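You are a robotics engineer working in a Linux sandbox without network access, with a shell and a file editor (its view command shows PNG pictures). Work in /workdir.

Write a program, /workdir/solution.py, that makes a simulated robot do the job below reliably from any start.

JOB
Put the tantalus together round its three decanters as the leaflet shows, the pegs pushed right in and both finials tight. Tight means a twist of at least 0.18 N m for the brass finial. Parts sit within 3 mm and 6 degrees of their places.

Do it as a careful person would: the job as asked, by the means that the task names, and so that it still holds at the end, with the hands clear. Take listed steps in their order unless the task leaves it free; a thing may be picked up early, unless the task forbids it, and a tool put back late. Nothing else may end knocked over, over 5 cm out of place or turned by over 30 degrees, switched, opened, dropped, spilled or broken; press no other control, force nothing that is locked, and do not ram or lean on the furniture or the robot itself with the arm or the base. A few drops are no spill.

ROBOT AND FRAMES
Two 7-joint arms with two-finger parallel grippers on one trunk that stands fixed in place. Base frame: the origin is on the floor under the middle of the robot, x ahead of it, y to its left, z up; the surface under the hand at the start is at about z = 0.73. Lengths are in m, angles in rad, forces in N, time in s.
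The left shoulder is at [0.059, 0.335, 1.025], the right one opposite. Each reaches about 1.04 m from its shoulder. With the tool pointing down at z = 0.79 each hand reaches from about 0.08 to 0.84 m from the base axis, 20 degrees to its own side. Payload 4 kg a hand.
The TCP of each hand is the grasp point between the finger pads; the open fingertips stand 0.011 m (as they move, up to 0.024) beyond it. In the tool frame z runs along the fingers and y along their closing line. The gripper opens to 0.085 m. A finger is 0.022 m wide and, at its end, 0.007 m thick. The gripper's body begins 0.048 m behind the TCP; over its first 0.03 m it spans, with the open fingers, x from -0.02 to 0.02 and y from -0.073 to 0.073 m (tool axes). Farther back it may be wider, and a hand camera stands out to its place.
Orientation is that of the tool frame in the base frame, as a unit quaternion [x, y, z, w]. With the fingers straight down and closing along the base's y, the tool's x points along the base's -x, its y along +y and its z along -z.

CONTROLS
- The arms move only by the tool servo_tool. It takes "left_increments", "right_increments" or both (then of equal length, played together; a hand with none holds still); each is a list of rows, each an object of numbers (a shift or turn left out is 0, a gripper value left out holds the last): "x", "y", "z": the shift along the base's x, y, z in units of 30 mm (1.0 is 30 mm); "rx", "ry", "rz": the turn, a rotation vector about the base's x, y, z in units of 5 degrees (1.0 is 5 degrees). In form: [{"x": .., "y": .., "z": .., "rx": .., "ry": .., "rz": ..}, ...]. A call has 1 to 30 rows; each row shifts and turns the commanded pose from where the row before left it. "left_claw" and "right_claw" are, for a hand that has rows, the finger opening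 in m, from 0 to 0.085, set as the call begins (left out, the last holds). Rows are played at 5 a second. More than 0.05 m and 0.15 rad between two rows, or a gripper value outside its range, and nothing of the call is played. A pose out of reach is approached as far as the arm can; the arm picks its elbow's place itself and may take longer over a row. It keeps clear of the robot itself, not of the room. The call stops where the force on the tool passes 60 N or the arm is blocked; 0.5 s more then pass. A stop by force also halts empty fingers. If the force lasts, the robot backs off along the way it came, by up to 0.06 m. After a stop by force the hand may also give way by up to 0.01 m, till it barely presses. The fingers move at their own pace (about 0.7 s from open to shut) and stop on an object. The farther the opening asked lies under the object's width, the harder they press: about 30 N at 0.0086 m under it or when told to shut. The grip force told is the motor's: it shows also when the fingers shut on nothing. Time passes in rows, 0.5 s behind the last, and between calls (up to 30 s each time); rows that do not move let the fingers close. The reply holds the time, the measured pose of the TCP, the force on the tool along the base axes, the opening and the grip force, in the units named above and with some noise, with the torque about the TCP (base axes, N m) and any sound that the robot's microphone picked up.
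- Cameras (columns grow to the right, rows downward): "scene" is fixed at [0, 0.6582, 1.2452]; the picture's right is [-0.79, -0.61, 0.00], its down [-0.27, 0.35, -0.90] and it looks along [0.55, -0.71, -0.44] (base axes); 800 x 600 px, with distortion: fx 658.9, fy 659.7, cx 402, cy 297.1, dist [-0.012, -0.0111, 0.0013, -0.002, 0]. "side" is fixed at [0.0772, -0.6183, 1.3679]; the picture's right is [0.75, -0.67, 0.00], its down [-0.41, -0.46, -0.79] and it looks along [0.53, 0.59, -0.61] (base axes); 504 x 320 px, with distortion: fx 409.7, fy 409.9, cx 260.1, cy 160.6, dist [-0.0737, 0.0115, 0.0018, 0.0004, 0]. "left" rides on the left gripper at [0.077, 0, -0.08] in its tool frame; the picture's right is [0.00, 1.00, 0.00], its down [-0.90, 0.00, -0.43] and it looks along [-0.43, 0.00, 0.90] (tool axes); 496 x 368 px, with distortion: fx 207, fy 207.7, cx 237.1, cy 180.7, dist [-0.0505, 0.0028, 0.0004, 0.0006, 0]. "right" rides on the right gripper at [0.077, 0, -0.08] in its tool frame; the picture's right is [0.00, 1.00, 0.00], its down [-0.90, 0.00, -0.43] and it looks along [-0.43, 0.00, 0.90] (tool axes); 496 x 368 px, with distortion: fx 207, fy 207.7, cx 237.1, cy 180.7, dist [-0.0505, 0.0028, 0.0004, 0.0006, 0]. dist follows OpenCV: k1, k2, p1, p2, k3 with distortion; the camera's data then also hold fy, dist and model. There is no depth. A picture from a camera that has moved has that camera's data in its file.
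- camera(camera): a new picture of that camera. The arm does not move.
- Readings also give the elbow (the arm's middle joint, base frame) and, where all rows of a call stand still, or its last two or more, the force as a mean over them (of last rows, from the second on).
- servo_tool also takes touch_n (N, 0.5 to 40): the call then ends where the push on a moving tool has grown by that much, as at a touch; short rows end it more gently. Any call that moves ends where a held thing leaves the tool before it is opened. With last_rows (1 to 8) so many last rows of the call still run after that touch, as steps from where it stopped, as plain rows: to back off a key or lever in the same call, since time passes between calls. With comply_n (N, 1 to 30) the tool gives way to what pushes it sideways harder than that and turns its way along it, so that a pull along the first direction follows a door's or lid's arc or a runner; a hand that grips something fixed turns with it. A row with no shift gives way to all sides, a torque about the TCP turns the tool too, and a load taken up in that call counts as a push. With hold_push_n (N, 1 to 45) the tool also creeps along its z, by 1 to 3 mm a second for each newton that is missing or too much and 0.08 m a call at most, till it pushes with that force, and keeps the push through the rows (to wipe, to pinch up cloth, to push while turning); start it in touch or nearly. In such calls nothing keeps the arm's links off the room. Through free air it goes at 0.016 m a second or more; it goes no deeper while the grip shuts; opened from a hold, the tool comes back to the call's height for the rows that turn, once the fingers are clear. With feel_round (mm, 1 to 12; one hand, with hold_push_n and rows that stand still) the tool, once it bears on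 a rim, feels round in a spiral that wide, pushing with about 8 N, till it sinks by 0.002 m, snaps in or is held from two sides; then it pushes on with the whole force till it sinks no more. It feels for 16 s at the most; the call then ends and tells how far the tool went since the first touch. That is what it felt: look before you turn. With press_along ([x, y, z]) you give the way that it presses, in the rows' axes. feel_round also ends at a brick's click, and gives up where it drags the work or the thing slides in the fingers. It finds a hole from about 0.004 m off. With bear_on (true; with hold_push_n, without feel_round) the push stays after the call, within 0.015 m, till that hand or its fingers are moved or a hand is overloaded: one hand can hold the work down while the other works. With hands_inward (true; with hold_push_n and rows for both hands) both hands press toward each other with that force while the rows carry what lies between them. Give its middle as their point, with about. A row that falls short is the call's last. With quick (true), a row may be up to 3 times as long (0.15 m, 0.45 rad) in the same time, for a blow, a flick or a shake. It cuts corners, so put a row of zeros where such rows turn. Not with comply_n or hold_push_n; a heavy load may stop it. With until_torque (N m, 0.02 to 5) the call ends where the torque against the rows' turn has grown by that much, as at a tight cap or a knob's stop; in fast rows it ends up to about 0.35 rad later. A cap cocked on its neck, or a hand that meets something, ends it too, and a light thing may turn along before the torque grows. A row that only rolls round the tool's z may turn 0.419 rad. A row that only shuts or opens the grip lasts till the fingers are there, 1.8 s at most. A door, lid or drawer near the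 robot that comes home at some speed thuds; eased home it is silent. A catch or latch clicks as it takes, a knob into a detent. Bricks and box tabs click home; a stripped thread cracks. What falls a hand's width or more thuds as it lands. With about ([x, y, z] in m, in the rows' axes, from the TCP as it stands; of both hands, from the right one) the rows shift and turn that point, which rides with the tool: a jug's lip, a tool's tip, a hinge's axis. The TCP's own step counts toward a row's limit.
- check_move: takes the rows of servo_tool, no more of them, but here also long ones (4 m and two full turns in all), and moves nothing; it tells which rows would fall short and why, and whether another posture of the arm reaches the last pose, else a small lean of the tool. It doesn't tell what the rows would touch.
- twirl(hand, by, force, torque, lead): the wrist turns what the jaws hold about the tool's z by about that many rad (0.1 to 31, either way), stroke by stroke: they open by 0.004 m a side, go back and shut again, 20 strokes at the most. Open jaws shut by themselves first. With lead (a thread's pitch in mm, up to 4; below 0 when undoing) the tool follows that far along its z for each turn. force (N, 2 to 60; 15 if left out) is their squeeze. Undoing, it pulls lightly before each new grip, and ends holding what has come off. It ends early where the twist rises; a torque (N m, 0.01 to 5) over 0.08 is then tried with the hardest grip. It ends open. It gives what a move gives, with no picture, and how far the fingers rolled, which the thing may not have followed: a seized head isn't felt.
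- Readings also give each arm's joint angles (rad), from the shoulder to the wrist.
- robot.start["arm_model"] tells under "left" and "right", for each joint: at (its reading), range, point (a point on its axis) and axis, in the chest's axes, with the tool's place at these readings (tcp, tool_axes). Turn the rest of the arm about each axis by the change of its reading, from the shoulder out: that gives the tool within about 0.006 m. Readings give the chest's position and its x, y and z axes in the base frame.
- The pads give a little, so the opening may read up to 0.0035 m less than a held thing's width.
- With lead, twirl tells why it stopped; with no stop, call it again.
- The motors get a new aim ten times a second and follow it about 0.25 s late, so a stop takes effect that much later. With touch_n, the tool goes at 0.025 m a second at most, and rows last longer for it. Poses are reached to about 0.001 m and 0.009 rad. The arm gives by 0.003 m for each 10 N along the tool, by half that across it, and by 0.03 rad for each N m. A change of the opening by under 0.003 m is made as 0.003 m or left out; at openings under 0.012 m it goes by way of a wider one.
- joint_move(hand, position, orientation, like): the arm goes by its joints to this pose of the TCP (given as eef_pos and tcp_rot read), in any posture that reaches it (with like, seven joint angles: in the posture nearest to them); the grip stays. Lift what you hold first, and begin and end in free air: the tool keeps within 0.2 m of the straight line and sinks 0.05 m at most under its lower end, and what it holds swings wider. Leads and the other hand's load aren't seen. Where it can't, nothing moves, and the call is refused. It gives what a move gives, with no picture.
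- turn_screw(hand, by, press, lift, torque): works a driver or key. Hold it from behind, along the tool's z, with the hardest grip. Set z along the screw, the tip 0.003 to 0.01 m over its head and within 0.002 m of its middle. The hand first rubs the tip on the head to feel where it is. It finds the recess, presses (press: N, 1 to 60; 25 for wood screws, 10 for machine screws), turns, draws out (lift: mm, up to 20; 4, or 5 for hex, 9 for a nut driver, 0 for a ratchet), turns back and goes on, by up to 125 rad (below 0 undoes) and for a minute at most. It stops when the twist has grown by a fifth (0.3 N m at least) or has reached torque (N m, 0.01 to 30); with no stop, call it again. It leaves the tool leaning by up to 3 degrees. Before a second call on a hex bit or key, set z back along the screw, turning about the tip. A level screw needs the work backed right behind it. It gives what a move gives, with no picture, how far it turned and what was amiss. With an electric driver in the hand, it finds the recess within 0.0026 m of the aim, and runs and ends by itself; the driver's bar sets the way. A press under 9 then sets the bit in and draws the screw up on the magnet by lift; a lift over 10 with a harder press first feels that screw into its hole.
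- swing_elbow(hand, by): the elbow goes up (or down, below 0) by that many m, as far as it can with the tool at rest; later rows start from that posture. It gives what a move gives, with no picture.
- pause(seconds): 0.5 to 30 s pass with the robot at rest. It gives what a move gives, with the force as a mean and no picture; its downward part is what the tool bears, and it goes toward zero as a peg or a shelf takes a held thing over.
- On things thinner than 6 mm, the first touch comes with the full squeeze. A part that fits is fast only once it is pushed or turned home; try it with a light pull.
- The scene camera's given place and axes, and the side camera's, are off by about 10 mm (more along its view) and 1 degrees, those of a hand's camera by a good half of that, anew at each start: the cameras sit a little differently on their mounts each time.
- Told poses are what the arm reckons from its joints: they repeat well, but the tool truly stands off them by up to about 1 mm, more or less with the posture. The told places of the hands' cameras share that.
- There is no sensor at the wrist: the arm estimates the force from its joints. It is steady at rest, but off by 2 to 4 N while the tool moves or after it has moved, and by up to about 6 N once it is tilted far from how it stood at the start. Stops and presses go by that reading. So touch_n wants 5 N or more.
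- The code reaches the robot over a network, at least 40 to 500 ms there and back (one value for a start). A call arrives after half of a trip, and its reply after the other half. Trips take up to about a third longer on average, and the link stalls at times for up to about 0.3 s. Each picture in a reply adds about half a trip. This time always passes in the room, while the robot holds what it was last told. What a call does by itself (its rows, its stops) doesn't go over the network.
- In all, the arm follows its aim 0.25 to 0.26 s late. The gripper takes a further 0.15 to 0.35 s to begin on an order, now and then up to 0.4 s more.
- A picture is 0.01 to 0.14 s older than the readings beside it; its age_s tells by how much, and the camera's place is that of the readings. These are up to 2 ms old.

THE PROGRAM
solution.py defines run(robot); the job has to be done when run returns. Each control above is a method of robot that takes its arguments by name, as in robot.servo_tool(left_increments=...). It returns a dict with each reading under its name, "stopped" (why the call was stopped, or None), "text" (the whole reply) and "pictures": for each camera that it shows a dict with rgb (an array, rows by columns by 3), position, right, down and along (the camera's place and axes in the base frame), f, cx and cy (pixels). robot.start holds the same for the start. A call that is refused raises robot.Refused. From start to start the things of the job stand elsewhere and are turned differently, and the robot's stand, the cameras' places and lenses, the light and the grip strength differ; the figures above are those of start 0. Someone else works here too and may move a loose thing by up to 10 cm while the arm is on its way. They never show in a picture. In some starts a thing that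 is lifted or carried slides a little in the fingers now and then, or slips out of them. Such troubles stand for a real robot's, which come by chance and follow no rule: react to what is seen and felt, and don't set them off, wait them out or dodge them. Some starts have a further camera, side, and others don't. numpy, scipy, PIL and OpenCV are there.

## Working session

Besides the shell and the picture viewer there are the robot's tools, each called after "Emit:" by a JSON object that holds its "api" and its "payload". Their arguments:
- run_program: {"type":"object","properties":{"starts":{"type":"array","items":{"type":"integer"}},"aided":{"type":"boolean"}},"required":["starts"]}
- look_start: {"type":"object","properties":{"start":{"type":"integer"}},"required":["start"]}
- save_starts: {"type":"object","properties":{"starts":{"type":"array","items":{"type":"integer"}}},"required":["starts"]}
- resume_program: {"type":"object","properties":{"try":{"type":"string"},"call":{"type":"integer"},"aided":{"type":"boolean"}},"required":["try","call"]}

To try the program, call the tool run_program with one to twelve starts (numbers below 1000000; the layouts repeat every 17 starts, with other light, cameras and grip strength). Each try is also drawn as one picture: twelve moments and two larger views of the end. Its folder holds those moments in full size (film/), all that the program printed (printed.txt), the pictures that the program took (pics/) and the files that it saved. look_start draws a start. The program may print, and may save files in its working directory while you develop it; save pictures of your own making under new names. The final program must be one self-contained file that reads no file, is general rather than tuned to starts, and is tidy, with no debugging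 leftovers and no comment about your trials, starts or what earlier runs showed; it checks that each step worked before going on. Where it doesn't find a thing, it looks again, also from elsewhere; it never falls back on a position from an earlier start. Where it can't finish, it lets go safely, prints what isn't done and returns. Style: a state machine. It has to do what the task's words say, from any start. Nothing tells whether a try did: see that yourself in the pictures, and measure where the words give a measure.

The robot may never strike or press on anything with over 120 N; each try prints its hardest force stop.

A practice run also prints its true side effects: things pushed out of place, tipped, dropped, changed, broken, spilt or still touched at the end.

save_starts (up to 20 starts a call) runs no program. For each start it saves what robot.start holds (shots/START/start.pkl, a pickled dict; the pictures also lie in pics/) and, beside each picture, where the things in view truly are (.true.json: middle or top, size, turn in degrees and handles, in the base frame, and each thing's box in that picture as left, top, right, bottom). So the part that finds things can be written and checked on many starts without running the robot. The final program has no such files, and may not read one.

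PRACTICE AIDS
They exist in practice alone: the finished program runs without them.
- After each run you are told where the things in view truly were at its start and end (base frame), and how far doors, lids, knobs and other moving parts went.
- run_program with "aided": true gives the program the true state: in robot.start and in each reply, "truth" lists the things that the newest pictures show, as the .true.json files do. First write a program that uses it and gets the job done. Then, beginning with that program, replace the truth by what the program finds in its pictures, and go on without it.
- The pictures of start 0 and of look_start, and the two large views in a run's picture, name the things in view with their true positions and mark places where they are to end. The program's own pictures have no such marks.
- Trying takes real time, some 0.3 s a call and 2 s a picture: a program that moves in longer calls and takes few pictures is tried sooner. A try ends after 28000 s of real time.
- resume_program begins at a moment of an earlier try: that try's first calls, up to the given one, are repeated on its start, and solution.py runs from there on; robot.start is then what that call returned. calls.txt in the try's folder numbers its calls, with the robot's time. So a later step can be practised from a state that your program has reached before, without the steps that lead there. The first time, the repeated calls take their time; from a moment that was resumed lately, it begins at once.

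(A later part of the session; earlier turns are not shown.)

```bash
cd /workdir && wc -l src/*.py && cmp solution.py backup/solution_030_final.py && echo same && cat src/a_geometry.py
```

```text
   349 src/a_geometry.py
   273 src/b_vision.py
   352 src/c_search.py
   185 src/d_paths.py
   284 src/e_plans.py
   209 src/f_robot.py
   421 src/g_skills.py
   410 src/h_job.py
  2483 total
same
"""Put the tantalus together round its three decanters.

The hand cameras find the parts by their colours and shapes, a planner picks grips and
clear paths, and a state machine works through the steps of the leaflet.
"""
import copy
import functools
import itertools
from collections import Counter, namedtuple

import cv2
import numpy as np
from scipy.linalg import block_diag
from scipy.spatial.transform import Rotation

MM, DEG = 0.001, np.pi / 180
TABLE = 0.73
X, Y, Z = np.eye(3)
HANDS = ("left", "right")
OUTWARD = {"left": 1, "right": -1}


class Setback(Exception):
    """A step did not go as it should; the message tells how."""


class Blocked(Setback):
    """An arm did not get on."""


# ---------------------------------------------------------------- frames

def turn(vector):
    """The 4x4 rotation, or stack of them, for a rotation vector."""
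    vector = np.asarray(vector, float)
    T = np.tile(np.eye(4), vector.shape[:-1] + (1, 1))
    T.reshape(-1, 4, 4)[:, :3, :3] = Rotation.from_rotvec(vector.reshape(-1, 3)).as_matrix()
    return T


def shift(vector):
    """The 4x4 translation, or stack of them, for a vector."""
    vector = np.asarray(vector, float)
    T = np.tile(np.eye(4), vector.shape[:-1] + (1, 1))
    T[..., :3, 3] = vector
    return T


def moved(T, motion):
    """A pose shifted by motion[:3] and turned by motion[3:] about its own origin."""
    result = turn(motion[3:]) @ T
    result[:3, 3] = T[:3, 3] + motion[:3]
    return result


def between(A, B):
    """The shift and the turn that lead from pose A to pose B."""
    return np.r_[B[:3, 3] - A[:3, 3], Rotation.from_matrix(B[:3, :3] @ A[:3, :3].T).as_rotvec()]


def apply(T, points):
    """Points carried by a pose, or by each pose of a stack."""
    return points @ np.swapaxes(T[..., :3, :3], -1, -2) + T[..., None, :3, 3]


def unit(vector):
    return vector / (np.linalg.norm(vector, axis=-1, keepdims=True) + 1e-12)


def grid(*axes):
    return np.stack(np.meshgrid(*axes, indexing="ij"), -1).reshape(-1, len(axes))


inv, norm = np.linalg.inv, np.linalg.norm
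UPRIGHT, DOWN = np.eye(4), turn(Y * np.pi)


# ---------------------------------------------------------------- shapes
# An edge sample is a point, its tangent and the normals of the two faces that meet there.
# A solid is a box (centre, half sizes) whose upright corners are rounded by a radius.

def line(a, b, face, other, pitch=6 * MM):
    count = int(np.clip(norm(b - a) / pitch, 2, 24))
    along = np.linspace(0, 1, 2 * count + 1)[1::2, None]
    return np.c_[a + along * (b - a), np.tile(np.r_[unit(b - a), face, other], (count, 1))]


def block_edges(centre, half):
    edges = []
    for i, a, b in itertools.product(range(3), (1, -1), (1, -1)):
        along, one, two = np.roll(np.eye(3), -i, 0) * [[0.92], [a], [b]]
        middle = centre + half * (one + two)
        edges.append(line(middle - half * along, middle + half * along, one, two))
    return np.vstack(edges)


def rounded(edges, radii, eye):
    """Edge samples moved to where they show to an eye once the edges are rounded."""
    out = edges[:, 6:9] + edges[:, 9:12]
    axes = edges[:, :3] - radii * out
    grazing = unit(np.cross(edges[:, 3:6], eye - axes))
    side = (grazing * out).sum(1, keepdims=True)
    normals = np.where(abs(side) > 1, grazing * np.sign(side), unit(out))
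    return np.c_[axes + radii * normals, edges[:, 3:]]


def window(centre, u, v):
    """The rim of a rectangle of half sides u and v in a face whose normal is u x v."""
    centre, u, v = (np.array(a, float) * MM for a in (centre, u, v))
    face = unit(np.cross(u, v))
    return np.vstack([line(centre + a - 0.85 * b, centre + a + 0.85 * b, face, face)
                      for a, b in ((u, v), (-u, v), (v, u), (-v, u))])


def ring(centre, radius, face=Z):
    """A level circle that shows from the side of the given face."""
    angles = np.linspace(0, 2 * np.pi, int(np.clip(radius * 1.2, 10, 24)), endpoint=False)
    out = np.c_[np.cos(angles), np.sin(angles), 0 * angles]
    faces = np.tile(face, (len(out), 2))
    return np.c_[(np.array(centre) + radius * out) * MM, np.cross(Z, out), faces]


def carried(T, edges):
    turned = edges.reshape(-1, 4, 3) @ T[:3, :3].T
    turned[:, 0] += T[:3, 3]
    return turned.reshape(-1, 12)


def hoops(T, heights, radii, count):
    """Points on circles round the z axis of a pose."""
    angles = np.linspace(0, 2 * np.pi, count, endpoint=False)
    return apply(T, np.vstack([np.c_[r * np.cos(angles), r * np.sin(angles), z + 0 * angles]
                               for z, r in zip(heights, radii)]))


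def outline(clouds, eye):
    """The common outline, as seen from eye, of convex bodies that are given by their points."""
    ahead = unit(np.vstack(clouds).mean(0) - eye)
    across = unit(np.cross(ahead, (0.36, 0.48, 0.8)))
    sheet = np.c_[across, np.cross(ahead, across)]
    pieces, walls = [], []
    for points in clouds:
        flat = (points - eye) @ sheet / ((points - eye) @ ahead)[:, None]
        hull = cv2.convexHull((flat * 1000).astype(np.float32), returnPoints=False)[:, 0]
        corners, middle = points[np.r_[hull, hull[0]]], points.mean(0)
        steps = np.diff(corners, axis=0)
        out = unit(np.cross(steps, corners[1:] - eye))
        out *= np.sign(out @ (eye - middle))[:, None]
        seen = np.r_[0, np.cumsum(norm(np.diff(unit(corners - eye), axis=0), axis=1))]
        count = int(np.clip(seen[-1] * norm(middle - eye) / (3 * MM), 20, 60))
        at = np.linspace(0, seen[-1], count, endpoint=False)
        k = np.searchsorted(seen, at, "right") - 1
        P = corners[k] + steps[k] * ((at - seen[k]) / (seen[k + 1] - seen[k]))[:, None]
        back = unit(eye - P)
        pieces.append(np.c_[P, np.cross(back, out[k]), unit(out[k] + back), unit(out[k] - back)])
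        walls.append(out)
    for i, j in itertools.permutations(range(len(clouds)), 2):
        pieces[i] = pieces[i][((pieces[i][:, :3] - eye) @ walls[j].T).max(1) > 0.3 * MM]
    return np.vstack(pieces)


def solid_distance(points, solids):
    """Signed distances from points (..., 3) to solids (n, 7) in the same frame."""
    q = np.abs(points[..., None, :] - solids[:, :3]) - solids[:, 3:6]
    qx, qy = q[..., 0] + solids[:, 6], q[..., 1] + solids[:, 6]
    side = (np.hypot(np.maximum(qx, 0), np.maximum(qy, 0))
            + np.minimum(np.maximum(qx, qy), 0) - solids[:, 6])
    end = q[..., 2]
    return np.hypot(np.maximum(side, 0), np.maximum(end, 0)) + np.minimum(np.maximum(side, end), 0)


class Shape:
    """A part's form in mm: blocks (centre, size), convex turned pieces and marks on faces.

    holes (x, y, radius, height of the floor) are sunk into the first block, and the edges
    of the last are rounded by fillet. rests lists how the part can lie on a level top,
    as turns from upright: first the usual way, then one that will do for a stop.
    """

    def __init__(self, blocks=(), turned=(), marks=(), holes=(), fillet=0, rests=((0, 0, 0),)):
        self.round, self.holes = not blocks, np.reshape(holes, (-1, 4)) * MM
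        marks = [*marks, *(ring((x, y, blocks[0][1][2]), radius) for x, y, radius, _ in holes)]
        self.blocks = [(np.array(c) * MM, np.array(size) * MM / 2) for c, size in blocks]
        self.turned = [(T, np.array(profile) * MM) for T, profile in turned]
        self.clouds = [hoops(T, *profile.T, 48) for T, profile in self.turned]
        edges = [np.zeros((0, 12)), *marks, *(block_edges(*block) for block in self.blocks)]
        self.fixed_edges = np.vstack(edges)
        self.fillets = np.zeros((len(self.fixed_edges), 1))
        self.fillets[-len(edges[-1]):] = fillet * MM
        solids = [np.r_[centre, half, 0] for centre, half in self.blocks]
        for T, profile in self.turned:
            for (z0, r0), (z1, r1) in zip(profile, profile[1:]):
                slices = max(1, round(abs(r1 - r0) / (4 * MM)))
                for at in (np.arange(slices) + 0.5) / slices:
                    r = r0 + at * (r1 - r0)
                    half = np.abs(T[:3, :3] @ (r, r, (z1 - z0) / slices / 2))
                    centre = T[:3, 3] + T[:3, 2] * (z0 + at * (z1 - z0))
                    solids.append(np.r_[centre, half, r * round(abs(T[2, 2]))])
        self.solids = np.array(solids)
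        self.low = (self.solids[:, :3] - self.solids[:, 3:6]).min(0)
        self.high = (self.solids[:, :3] + self.solids[:, 3:6]).max(0)
        self.middle, self.half = (self.low + self.high) / 2, (self.high - self.low) / 2
        self.skin = self.skin_points()
        self.spins = turn(np.outer(np.arange(0, 360, 15 if self.round else 180) * DEG, Z))
        self.rests = [turn(np.array(vector) * DEG) for vector in rests]
        for T in self.rests:
            T[:3, 3] = -T[:3, :3] @ self.middle
            T[2, 3] -= apply(T, self.skin)[:, 2].min()

    def skin_points(self):
        points = [block_edges(*block)[::2, :3] for block in self.blocks]
        points += [centre + half * grid(*[(-1, 1)] * 3) for centre, half in self.blocks]
        for T, profile in self.turned:
            heights = np.union1d(profile[:, 0], np.arange(*profile[[0, -1], 0], 20 * MM))
            points.append(hoops(T, heights, np.interp(heights, *profile.T), 8))
        return np.vstack(points)

    def distance(self, points):
        gap = solid_distance(points, self.solids).min(-1)
        for x, y, radius, floor in self.holes:
            inside = radius - np.hypot(points[..., 0] - x, points[..., 1] - y)
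            gap = np.maximum(gap, np.minimum(inside, points[..., 2] - floor))
        return gap

    @functools.cache
    def probes(self, colour):
        """Points that show the part's colour, and points close by that should not."""
        points = np.random.default_rng(0).uniform(self.low - 0.015, self.high + 0.015, (20000, 3))
        gap = self.distance(points)
        for x, y, radius, _ in self.holes:
            gap[norm(points[:, :2] - (x, y), axis=1) < radius] = 9 * MM
        inside = points[gap < -min(3 * MM, self.half.min() / 4)]
        around = points[abs(gap - 9 * MM) < 4 * MM]
        if colour == "seam":
            inside = self.fixed_edges[self.fixed_edges[:, 2] > self.high[2] - MM, :3]
            around = np.vstack([inside * (0.6, 0.3, 1), inside * (1.5, 1.25, 1)])
        if colour == "paper":
            inside = grid([0], np.linspace(-0.2, 0.2, 41), (0.008, 0.018, 0.04))
            around = np.vstack([inside[::3] - (0.012, 0, 0.012), grid([0], (-0.22, 0.22), [0.01] * 10)])
        return inside[:160], around[:200]

    def like(self, pose, model):
        """A pose spun about the part's axis, as far as that changes nothing, to be like another."""
        R = pose[:3, :3].T @ model[:3, :3]
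        angle = np.arctan2(R[1, 0] - R[0, 1], R[0, 0] + R[1, 1])
        return pose @ turn(Z * (angle if self.round else np.pi * round(angle / np.pi)))

    def spheres(self, frame=UPRIGHT, radius=0.0):
        """The skin as spheres, in a frame that is given in the part's own."""
        return np.c_[apply(inv(frame), self.skin), np.full(len(self.skin), radius)]

    def edges(self, eye):
        """The edge samples for an eye at the given place in the part's frame."""
        edges = rounded(self.fixed_edges, self.fillets, eye)
        return np.vstack([edges, outline(self.clouds, eye)]) if self.clouds else edges


PLINTH_TOP, PLINTH_FRONT, POCKET_FLOOR, POCKET_PITCH = 34 * MM, 47.5 * MM, 20 * MM, 72 * MM
POST_SPAN, PEG_HEIGHT, PEG_HEAD, PEG_LENGTH = 128 * MM, 19.5 * MM, 16 * MM, 88 * MM
TENON, POST_TOP, STUD_TOP, BAR_THICK = 27 * MM, 186 * MM, 211 * MM, 13.5 * MM
NECK_TOP, PLUG = 134 * MM, 17 * MM

PLINTH = Shape(
    blocks=[((0, 0, 16.85), (303.6, 94.7, 33.7))],
    holes=[(x, 0, 30.5, 20) for x in (-72, 0, 72)],
    marks=[*(window((x, 0, 33.7), (9.9, 0, 0), (0, 18.9, 0)) for x in (-128, 128)),
           *(window((x, -47.4, 19.5), (3.9, 0, 0), (0, 0, 3.9)) for x in (-128, 128)),
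           window((0, -47.4, 17.5), (45, 0, 0), (0, 0, 8))])
POST = Shape(
    blocks=[((0, 0, 13.7), (17.6, 36.2, 26.6)), ((0, 0, 106.5), (26, 46, 159))],
    turned=[(UPRIGHT, [(186, 2.9), (210.5, 2.9)])],
    marks=[window((0, y, 12.5), (3.9, 0, 0), (0, 0, -3.9 * np.sign(y))) for y in (-18, 18)],
    fillet=2.8, rests=[(90, 0, 0), (0, 90, 0)])
BAR = Shape(
    blocks=[((0, 0, 6.75), (292, 37.5, 13.5))],
    turned=[(shift(Z * 49.7 * MM) @ turn(Y * np.pi / 2), [(-34, 5.8), (34, 5.8)]),
            *((shift(X * x * MM), [(13.5, 5.8), (40, 5.8)]) for x in (-45, 45))],
    holes=[(x, 0, 4, -4) for x in (-128, 128)],
    rests=[(0, 0, 0), (90, 0, 0), (109, 0, 0)])
PEG = Shape(
    turned=[(UPRIGHT, [(0, 6.4), (1.2, 7.6), (14.8, 7.6)]),
            (UPRIGHT, [(14.8, 3.45), (84, 3.45), (87.7, 2)])],
    rests=[(0, 93.6, 0)])
PEG_PAIR = Shape(turned=[(shift(Y * y * MM), profile / MM) for y in (0, 56) for _, profile in PEG.turned])
DECANTER = Shape(
    turned=[(UPRIGHT, [(0, 28), (3, 28.8), (83, 28.8), (107, 14.4)]),
            (UPRIGHT, [(107, 14.4), (134, 14.4)])],
    marks=[ring((0, 0, 134), 10.5)],
    rests=[(0, 0, 0), (0, 90, 0)])
STOPPER = Shape(
    turned=[(UPRIGHT, [(0, 7.8), (18, 9.1)]), (UPRIGHT, [(18, 12.5), (21, 12.5)]),
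            (UPRIGHT, [(22, 5), (32, 14.5), (43.5, 14.5), (52, 7.8)])],
    rests=[(0, 0, 0), (0, 80, 0), (0, 115, 0), (0, 180, 0)])
FINIAL = Shape(
    turned=[(UPRIGHT, [(0, 7), (6.2, 7)]), (UPRIGHT, [(6.2, 13), (16.4, 13), (19, 10.7)]),
            (UPRIGHT, [(19, 8), (26, 3)])],
    marks=[ring((0, 0, 19), 8)],
    rests=[(0, 0, 0), (0, 90, 0), (0, 139, 0), (0, 180, 0)])
PEG_REST = Shape(blocks=[((0, 0, 8.9), (59.4, 99.4, 17.8))],
                 marks=[window((0, y, 17.8), (29.7, 0, 0), (0, 3.5, 0)) for y in (-28, 28)])
RACK = Shape(blocks=[((0, 0, 12.8), (49.5, 169.5, 25.6))],
             holes=[(0, y, 10, 15) for y in (-55, 0, 55)])
LEAFLET = Shape(blocks=[((0, 0, 163), (4, 420, 326))], rests=[(0, 36, 0)])
LAMPS = Shape(blocks=[((520, -870, 470), (330, 360, 340))])
HAND = Shape(
    blocks=[((0, 0, -8), (24, 70, 64)), ((0, 0, -65), (44, 146, 70)), ((70, 0, -125), (60, 90, 90))],
    turned=[(UPRIGHT, [(-360, 50), (-90, 50)])])


class Part:
    """A thing on the table: its pose is in the base frame, None as long as it is not found.

    dropped_in lists the poses, on the plinth, that it takes if it falls into the slot it is bound for.
    """

    def __init__(self, name, shape, colour=None, pose=None):
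        self.name, self.shape, self.colour, self.pose = name, shape, colour, pose
        self.sure, self.slot = False, None
        self.tried, self.snags, self.dropped_in = Counter(), 0, []

    @property
    def centre(self):
        return apply(self.pose, self.shape.middle)[0]


def tip_reach(width):
    """How far the fingertips stand beyond the TCP: they swing forward as the jaws shut."""
    return min(np.sqrt(0.05715 ** 2 - (width / 2 - 0.0049) ** 2) - 0.032, 0.0243)


@functools.lru_cache(64)
def hand_spheres(width):
    """The hand at an opening as spheres (x, y, z, radius) in the tool frame."""
    w, tip = width / MM / 2, tip_reach(width) / MM
    elbow = -63 - 24 * width / 0.085
    finger = [(x, w + 3.6, tip - s, 3.8) for x in (-7.2, 0, 7.2) for s in (3.8, 11, 19, 27, 34)]
    finger += [(x, w + y, tip - s, r) for x in (-6, 6)
               for y, s, r in ((7.5, 24, 5), (10, 33, 7), (15, 42, 8), (24, 51, 9))]
    for at in (0.25, 0.5, 0.75, 1):
        finger += [(x, (w + 25) * (1 - at) + 60 * at, (tip - 51) * (1 - at) + elbow * at, 12)
                   for x in (-5, 5)]
    for at in (0.05, 0.35, 0.65):
        finger += [(x, (w + 8) * (1 - at) + 13 * at, (tip - 45) * (1 - at) - 77 * at, 7)
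                   for x in (-13, 13)]
    side = finger + [(14, 13, -57, 8), (-14, 13, -57, 8), (0, 18, -69, 21), (0, 42, -82, 21),
                     (82, 9, -95, 19), (-41, 9, -94, 17), (-41, 9, -108, 17), (58, 28, -149, 20)]
    body = [(0, 0, -z, 42) for z in (118, 145, 175, 205)] + [(0, 0, -z, 52) for z in (255, 310)]
    body += [(52, 0, -112, 12), (60, 0, -149, 20)]
    return np.array(side + [(x, -y, z, r) for x, y, z, r in side] + body) * MM
```

```bash
cd /workdir && cat src/g_skills.py
```

```text
# ---------------------------------------------------------------- skills

HIGH_VIEWS = ((0.45, 0.15, 10), (0.62, 0.22, 20), (0.5, 0.38, 90),
              (0.55, 0.05, 90), (0.5, 0.18, 180), (0.52, 0.17, 260))
USUAL_JOINTS = [0.0, 0.2, 0.0, 1.5, 0.0, 1.4, 1.8]
HEAVIEST = 10.0
SEATED, AMISS = (1.2, 1.2, 1.5, 0.7, 0.7, 1.5), (3, 3, 8, 3, 3, 3)
NUDGES = [np.sqrt(0.9 * k) * np.array([np.cos(2.4 * k), np.sin(2.4 * k)]) for k in range(14)]
PEG_NUDGES = sorted(grid((0, 2.2, -2.2), (0, 2.6, -2.4, 5.2, 7.8)) * MM,
                    key=lambda nudge: norm((nudge - (0, MM)) * (2, 1)))


def tool_at(hand, x, y, z, heading):
    """The pose of a tool that points down, with y and the heading counted outward."""
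    return to_poses(np.array([x, OUTWARD[hand] * y, z, 0, 0, OUTWARD[hand] * heading * DEG]))


class Worker(Rig):
    """What the robot can do with the things on the table: look, take, put down and fit."""

    def __init__(self, robot):
        super().__init__(robot)
        self.world, self.lights, self.keep_free = World(), {}, []

    # ---- getting about

    def obstacles(self, arm, *left_out):
        return self.world.around(arm.load, *left_out) + [Part("hand", HAND, pose=self.other(arm).pose)]

    def inland(self):
        """The bounds within which parts are carried: well over the table."""
        return self.world.top + [[0.08], [-0.08]]

    def try_travel(self, arm, tool, claw=None, most_misses=1):
        """Go to a tool pose by a clear path; tells whether there is one."""
        if sum(stride(between(tool, missed)) < 15 * MM for missed in arm.missed) > most_misses:
            return False
        if arm.swivel > 0.5 and not arm.tangled:
            self.call("swing_elbow", hand=arm.hand, by=0.3)
        path = find_path(arm.hand, arm.state, to_states(arm.hand, tool), arm.spheres(claw),
                         self.obstacles(arm), self.inland() if arm.load else None)
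        if path is None or not self.can_follow(arm, path):
            return False
        self.follow(arm, path, claw)
        return True

    def travel(self, arm, tool, claw=None):
        if not self.try_travel(arm, tool, claw, np.inf):
            raise Setback(f"there is no clear path for the {arm.hand} hand")

    def park(self, arm):
        """Take an arm out of the other's way; one that is tangled gets its usual posture back."""
        parked, high = tool_at(arm.hand, 0.43, 0.47, 1.05, 80), tool_at(arm.hand, 0.44, 0.33, 1.11, 80)
        if not arm.tangled and (stride(between(arm.pose, parked)) < 20 * MM or self.try_travel(arm, parked)):
            return
        for _ in range(6):
            if arm.pose[2, 3] > 1.09 or any(self.try_travel(arm, tool_at(arm.hand, 0.42, 0.3, 1.1, heading))
                                            for heading in (180, 100, 260, 40, 320)):
                self.call("joint_move", hand=arm.hand, position=high[:3, 3].tolist(), like=USUAL_JOINTS,
                          orientation=Rotation.from_matrix(high[:3, :3]).as_quat().tolist())
                break
            self.creep(arm, shift(LIFT) @ backed(arm.pose, 10 * MM), "free air")
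        self.travel(arm, parked)

    def get_ready(self, arm):
        """Leave the table to one arm."""
        self.park(self.other(arm))
        if arm.tangled:
            self.park(arm)

    def approach(self, tools, opening, left_out=(), hands=HANDS, costs=0, hover=HOVER):
        """Hover before the handiest of some tool poses; gives the arm and the pose, or Nones."""
        options = []
        for arm in (self.arms[hand] for hand in hands):
            total = costs + 0.4 * stride(to_states(arm.hand, tools) - arm.state) + effort(
                arm.hand, tools, [-hover * tools[:, :3, 2]], hand_spheres(opening), self.world.around(*left_out))
            options += [(total[k], arm, tools[k]) for k in np.flatnonzero(np.isfinite(total))]
        for _, arm, tool in sorted(options, key=lambda option: option[0])[:8]:
            self.get_ready(arm)
            if self.try_travel(arm, backed(tool, hover), opening):
                return arm, tool
        return None, None

    def withdraw(self, arm):
        """Leave the things by the way that the hand came."""
        self.slide(arm, arm.way_back)
        arm.way_back = None

    # ---- looking

    def see(self, arm):
        view = self.look(arm)
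        view.sort_colours(self.lights[arm.hand])
        return view

    def look_over(self, arm, attempt):
        """Pictures of the table from high up; each further attempt looks from elsewhere."""
        self.get_ready(arm)
        views, other_way = [], np.sin(2.0 * attempt) * np.array([-0.05, 0.08, 25])
        for x, y, heading in HIGH_VIEWS + other_way:
            if any(self.try_travel(arm, tool_at(arm.hand, x, y, z, heading), OPEN) for z in (1.02, 1.07)):
                views.append(self.look(arm))
        if not views:
            raise Setback(f"the {arm.hand} hand gets nowhere to look")
        if arm.hand not in self.lights:
            self.lights[arm.hand] = table_light(views)
        for view in views:
            view.sort_colours(self.lights[arm.hand])
        return views

    def look_round(self, point, distance, hands=HANDS):
        """Pictures of a point from four sides, with the tool a distance from it or more."""
        views = []
        for side in range(4):
            heading, lean, across, farther = grid(90 * side + np.array([-30, 0, 30]), (0, -25, 25),
                                                  (0, -25, 25), (0, 0.05, 0.11)).T
            states = np.c_[np.tile(point, (len(lean), 1)), np.c_[across, lean, heading] * DEG]
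            tools = to_poses(states) @ shift(np.outer(distance + farther, -Z))
            costs = 10 * farther + (abs(across) + abs(lean + 10)) / 80
            clear = gaps(hand_spheres(OPEN), tools, self.world.around()) > 0.9 * BERTH
            arm, _ = self.approach(tools[clear], OPEN, (), hands, costs[clear], 0)
            if arm:
                views.append(self.see(arm))
        return views

    def look_closely(self, part):
        return self.look_round(part.centre, 0.1 + part.shape.half[2])

    def spot(self, part, views, within=np.inf):
        """Note where a part, or the plinth, lies now; that should be near where it was."""
        pose, quality = self.world.follow_up(part, views)
        if quality < FOUND or stride(between(part.pose, pose)) > within:
            part.sure = False
            raise Setback(f"the {part.name} is not where it was")
        self.world.put(part, pose)

    def track(self, arm, view):
        """Note how the load sits in the fingers now."""
        arm.load.pose = self.world.follow_load(arm.load, view, arm.taken_at)
        arm.grip = inv(arm.load.pose) @ arm.pose

    def locate(self, slot, views):
        """Note where the plinth and what bears a slot stand; gives the slot's place."""
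        world, plinth = self.world, self.world.plinth
        for host in slot.hosts:
            world.find_upright(host.part, host.part.shape.like(plinth.pose @ host.pose, host.part.pose), views)
        near = [] if slot.hosts else world.best_views(plinth, plinth.pose, views)
        if near and slot.parts[0].shape is DECANTER:
            pose, quality = world.refit(plinth, plinth.pose, near, 3, STANDING)
            return slot.place(pose if quality > 0.6 else plinth.pose)
        if near:
            self.spot(plinth, near)
        elif slot.parts[0].shape is PEG:
            pose, quality = world.refit(plinth, world.refit(plinth, plinth.pose, views)[0], views, 3)
            world.put(plinth, pose if quality > 0.7 else plinth.pose)
        return slot.place(plinth.pose)

    def measure(self, slot, views):
        """How far a part stands out of its slot, by the views; endless if it is awry or gone."""
        part, home = slot.part, self.locate(slot, views)
        home = part.shape.like(home, part.pose)
        outs = np.linspace(0, -slot.depth, 10) if part.shape is PEG and len(views) > 2 else []
        fits = []
        for out in [*outs, slot.out]:
            part.pose = home @ shift(Z * np.sign(slot.depth) * out)
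            fit = self.world.follow_up(part, views, doubt(SEATED, home), doubt(AMISS, home))
            fits.append((*fit, 0.1 * (out != slot.out)))
        pose, quality, _ = max(fits, key=lambda fit: fit[1] - fit[2])
        middle = shift(part.shape.middle)
        off = between(UPRIGHT, inv(home @ middle) @ pose @ middle)
        if quality < FOUND or norm(off[:2]) > 4 * MM + 0.05 * abs(off[2]) or norm(off[3:]) > 7 * DEG:
            return np.inf
        part.pose, slot.out = shift(home[:3, :3] @ off[:3]) @ home, off[2] * np.sign(slot.depth)
        return slot.out

    def inspect(self, slot, arm):
        """Look how a part sits in its slot; gives how far it stands out."""
        if np.isinf(self.measure(slot, [self.see(arm)])):
            raise Setback(f"the {slot.part.name} is not seen in its place")
        return slot.out

    # ---- taking and leaving

    def take(self, arm, part, leg):
        """Grip a part as a leg says, wherever the camera then shows it to be, and lift it."""
        hold = inv(part.pose) @ leg.take
        self.travel(arm, backed(leg.take), leg.opening)
        if arm.folded:
            raise Setback(f"the {arm.hand} wrist has folded over on the way")
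        for _ in range(3):
            view = self.see(arm)
            self.spot(part, [view], 20 * MM)
            error = stride(between(arm.pose, backed(part.pose @ hold)))
            self.settle(arm, backed(part.pose @ hold))
            if error < 4 * MM:
                break
        arm.way_back = arm.pose
        self.creep(arm, part.pose @ hold, part.name)
        pose, quality = self.world.follow_up(part, [view, self.see(arm)])
        if quality > FOUND and stride(between(arm.pose, pose @ hold)) < 6 * MM:
            part.pose = pose
        self.settle(arm, part.pose @ hold)
        free = arm.force
        self.set_claw(arm, 0)
        if abs(arm.width - leg.width) > 4 * MM:
            self.set_claw(arm, leg.opening)
            part.sure = False
            raise Setback(f"the fingers did not get the {part.name}")
        left_over = between(UPRIGHT, inv(part.pose @ hold) @ arm.pose) * (1, 0, 1, 0, 1, 0)
        arm.load, arm.grip = part, hold @ moved(UPRIGHT, left_over)
        arm.taken_at, arm.way_back = arm.pose, shift(LIFT) @ arm.pose
        self.withdraw(arm)
        if free[2] - arm.force[2] > HEAVIEST:
            self.slide(arm, arm.taken_at, 3 * MM)
            self.let_go(arm)
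            part.sure = self.world.plinth.sure = False
            raise Setback(f"the {part.name} does not come free")

    def let_go(self, arm):
        """Open the fingers and draw them back."""
        arm.load, arm.way_back = None, backed(arm.pose)
        self.set_claw(arm, arm.width + 0.7 * SLACK)
        self.withdraw(arm)

    def put_down(self, arm, pose):
        """Set the load down on the table, from where it hangs over its place."""
        part = arm.load
        self.track(arm, self.see(arm))
        tool = part.shape.like(pose, part.pose) @ arm.grip
        arm.way_back = shift(LIFT) @ tool
        self.settle(arm, arm.way_back)
        self.lower(arm, tool)
        self.let_go(arm)
        part.pose = at_rest(part.shape, part.pose)
        self.spot(part, [self.see(arm)], 20 * MM)

    def put_anywhere(self, arm):
        """Set the load down at the handiest free place."""
        part, spheres, options = arm.load, hand_spheres(arm.width + SLACK), []
        for pose, cost, _ in stops(self.world, part, self.keep_free):
            poses = pose @ part.shape.spins
            drops = (-headroom(spheres, poses @ arm.grip)).clip(0, 0.02)
            poses = shift(np.outer(drops, Z)) @ poses
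            tools = shift(2 * MM * Z) @ poses @ arm.grip
            costs = (cost + 100 * drops + 0.6 * stride(to_states(arm.hand, tools) - arm.state)
                     + effort(arm.hand, tools, [LIFT], spheres, self.obstacles(arm)))
            options += [(costs[k], poses[k]) for k in np.argsort(costs)[:2] if np.isfinite(costs[k])]
        for _, pose in sorted(options, key=lambda option: option[0])[:12]:
            if self.try_travel(arm, shift(LIFT) @ pose @ arm.grip):
                return self.put_down(arm, pose)
        raise Setback(f"there is no place to put the {part.name} down")

    def can_carry(self, arm, part, leg, way):
        """Whether there are clear paths, within the arm's reach, for all of a leg."""
        take, leave = (to_states(arm.hand, tool) for tool in (leg.take, leg.leave))
        hover, lifted, before = (state + np.r_[by, 0, 0, 0] for state, by in (
            (take, -HOVER * leg.take[:3, 2]), (take, LIFT), (leave, way)))
        laden = np.vstack([hand_spheres(leg.width), part.shape.spheres(inv(part.pose) @ leg.take)])
        there = find_path(arm.hand, arm.state, hover, arm.spheres(leg.opening), self.obstacles(arm))
        if there is None:
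            return False
        onward = find_path(arm.hand, lifted, before, laden, self.obstacles(arm, part), self.inland())
        return onward is not None and self.can_follow(arm, np.array([*there, take, *onward, leave]))

    def bring(self, part, goal=None, waiting=()):
        """Do the next move toward a goal, or set a part aside.

        Gives the arm if it now holds the part before the goal. waiting lists the parts for
        which this one is being taken out of the way.
        """
        world, states = self.world, [arm.state for arm in self.arms.values()]
        for leg in itertools.islice(plan(world, part, goal, world.around(part), self.keep_free, states), 30):
            arm, way = self.arms[leg.hand], goal.way if leg.stop is None else LIFT
            self.get_ready(arm)
            part.tried[leg.hand, leg.hold] += 1
            if self.can_carry(arm, part, leg, way):
                pose = leg.leave @ inv(leg.take) @ part.pose
                self.take(arm, part, leg)
                self.travel(arm, shift(way) @ pose @ arm.grip)
                return arm if leg.stop is None else self.put_down(arm, pose)
        fixed = world.around(part, *(other for other in world.loose() if other not in waiting))
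        for leg in itertools.islice(plan(world, part, goal, fixed, self.keep_free, states), 10):
            tools = np.array([leg.take, backed(leg.take), leg.leave, backed(leg.leave)])
            if len(waiting) < 3 and self.clear_away(hand_spheres(leg.opening), tools, (*waiting, part)):
                return None
        part.snags, part.sure = part.snags + 1, False
        raise Setback(f"the hands don't get at the {part.name}")

    def clear_away(self, spheres, tools, waiting=()):
        """Move the loose part that is most in the way of spheres; tells whether there is one."""
        near = {part: gaps(spheres, tools, [part]).min() for part in self.world.loose() if part not in waiting}
        part = min(near, key=near.get, default=None)
        if part is None or near[part] > 8 * MM:
            return False
        self.bring(part, None, waiting)
        return True

    # ---- fitting

    def line_up(self, arm, slot, views):
        """Hold the load squarely before its slot; gives the tool's pose for the load at home."""
        for _ in range(4):
            views.append(self.see(arm))
            self.track(arm, views[-1])
            home = self.locate(slot, views)
            tool = arm.load.shape.like(home, arm.load.pose) @ arm.grip
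            before = shift(slot.way_out(home)) @ tool
            error = stride(between(arm.pose, before))
            if min(headroom(arm.spheres(), before), gaps(hand_spheres(arm.width), before, self.obstacles(arm))) < 0:
                raise Setback(f"the {arm.load.name} sits awry in the fingers")
            if error > 12 * MM:
                self.travel(arm, before)
                views.clear()
            self.settle(arm, before)
            if error < 1.5 * MM:
                break
        arm.way_back = arm.pose
        return tool

    def look_along(self, arm):
        """Pictures from either side of the hand's place, along the load, and back to that place."""
        start, views = arm.pose, []
        along = arm.load.pose[:3, 0] * np.sign(arm.load.pose[:3, 0] @ start[:3, 0])
        for by in (-0.07, 0.1):
            if self.try_travel(arm, shift(along * by + (-0.045, 0, 0.02)) @ start):
                views.append(self.see(arm))
        self.travel(arm, start)
        return views

    def insert(self, arm, slot):
        """Lower the load into its slot until it bears, trying again where it meets the rim."""
        part, plinth = arm.load, self.world.plinth
        views = self.look_along(arm) if len(slot.hosts) == 2 else []
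        for nudge in NUDGES:
            tool = shift(plinth.pose[:3, :2] @ nudge * slot.play) @ self.line_up(arm, slot, views)
            self.settle(arm, shift(Z * (slot.depth + 8 * MM)) @ tool)
            bears, gone = self.lower(arm, shift(Z * slot.short) @ tool), 0
            if part.shape is STOPPER:
                gone, force = self.push(arm, -Z, arm.pose[2, 3] - tool[2, 3] + 7 * MM, 20)
                bears = bears or force > 6
            self.track(arm, self.see(arm))
            slot.out = part.pose[2, 3] - slot.place(plinth.pose)[2, 3]
            if part.shape is DECANTER and slot.out < slot.within:
                self.seat(arm, slot)
            if not bears and slot.out < slot.short - 4 * MM:
                break
            if slot.out < slot.within or gone > 6 * MM:
                part.slot, slot.out, arm.way_back = slot, max(slot.out, 0), None
                return
            self.slide(arm, shift(Z * (slot.depth + slot.lead - slot.out)) @ arm.pose)
            del views[2 * (len(slot.hosts) == 2):]
        plinth.sure = False
        raise Setback(f"the {part.name} does not go in")

    def seat(self, arm, slot):
        """Lower a load that has caught on the wall of its pocket again, a little to each side."""
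        tool = shift(-Z * slot.out) @ arm.pose
        for nudge in NUDGES[1:8]:
            if slot.out > 3 * MM:
                aside = shift([*nudge * slot.play, 0]) @ tool
                self.play({arm: [shift(3 * MM * Z) @ arm.pose, shift(Z * (slot.out + 3 * MM)) @ aside]})
                self.lower(arm, aside)
                slot.out = arm.pose[2, 3] - tool[2, 3]

    def feed(self, arm, stay, slot):
        """Push the peg in the fingers most of the way into its hole, against the other hand.

        A peg that hardly goes has met the rim, unless it draws the plinth along on its way back.
        """
        peg, way = arm.load, slot.short - slot.depth - slot.lead
        for nudge in PEG_NUDGES:
            tool = self.line_up(arm, slot, [])
            home = slot.place(self.world.plinth.pose)
            ahead = home[:3, 2]
            self.settle(arm, shift(slot.way_out(home) + nudge @ [home[:3, 0], Z]) @ tool)
            peg.slot, slot.out, arm.way_back = slot, -slot.depth, arm.pose
            for limit in (18, 25):
                gone, _ = self.push(arm, ahead, way, limit, stay)
                if gone > 11 * MM - slot.lead:
                    arm.load, arm.way_back = None, backed(arm.pose)
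                    gone += self.push(arm, ahead, way - gone, 22, stay)[0]
                    slot.out = way - gone - slot.short
                    peg.pose = home @ shift(-Z * slot.out)
                    self.let_go(arm)
                    return self.inspect(slot, arm)
                self.withdraw(arm)
                if between(self.locate(slot, [self.see(arm)]), home)[:3] @ ahead < 6 * MM:
                    break
            peg.slot = None
        raise Setback("the peg does not go in")

    def back_up(self, stay, tools):
        """Set a shut hand against the back of the plinth, in one of some tool poses."""
        back = self.world.plinth.pose[:3, 1]
        for tool in tools[:10]:
            behind = shift(10 * MM * back) @ tool
            if self.try_travel(stay, backed(behind), 0):
                stay.way_back = backed(behind)
                self.creep(stay, behind, "back of the plinth")
                return self.creep(stay, shift(-1.5 * MM * back) @ tool, "back of the plinth")
        raise Setback("the other hand does not get behind the plinth")

    def drive_home(self, arm, stay, slot):
        """Push a peg that sticks out with the shut fingertips; tells whether it is then home."""
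        for limit in (22, 36):
            home, out = slot.place(self.world.plinth.pose), slot.out
            tool = shift(-home[:3, 2] * (out + 5 * MM)) @ home @ PUSHER
            arm.way_back = backed(tool)
            self.slide(arm, arm.way_back, claw=0)
            self.creep(arm, tool, "peg")
            self.settle(arm, tool)
            gone, force = self.push(arm, home[:3, 2], out + 12 * MM, limit, stay)
            self.slide(arm, shift(-5 * MM * home[:3, 2]) @ arm.pose)
            self.withdraw(arm)
            self.set_claw(arm, 40 * MM)
            slot.out = max(0, out + 5 * MM - gone)
            if (out < 1.5 * MM or self.inspect(slot, arm) < 1.5 * MM) and force > limit:
                return True
        return False
```

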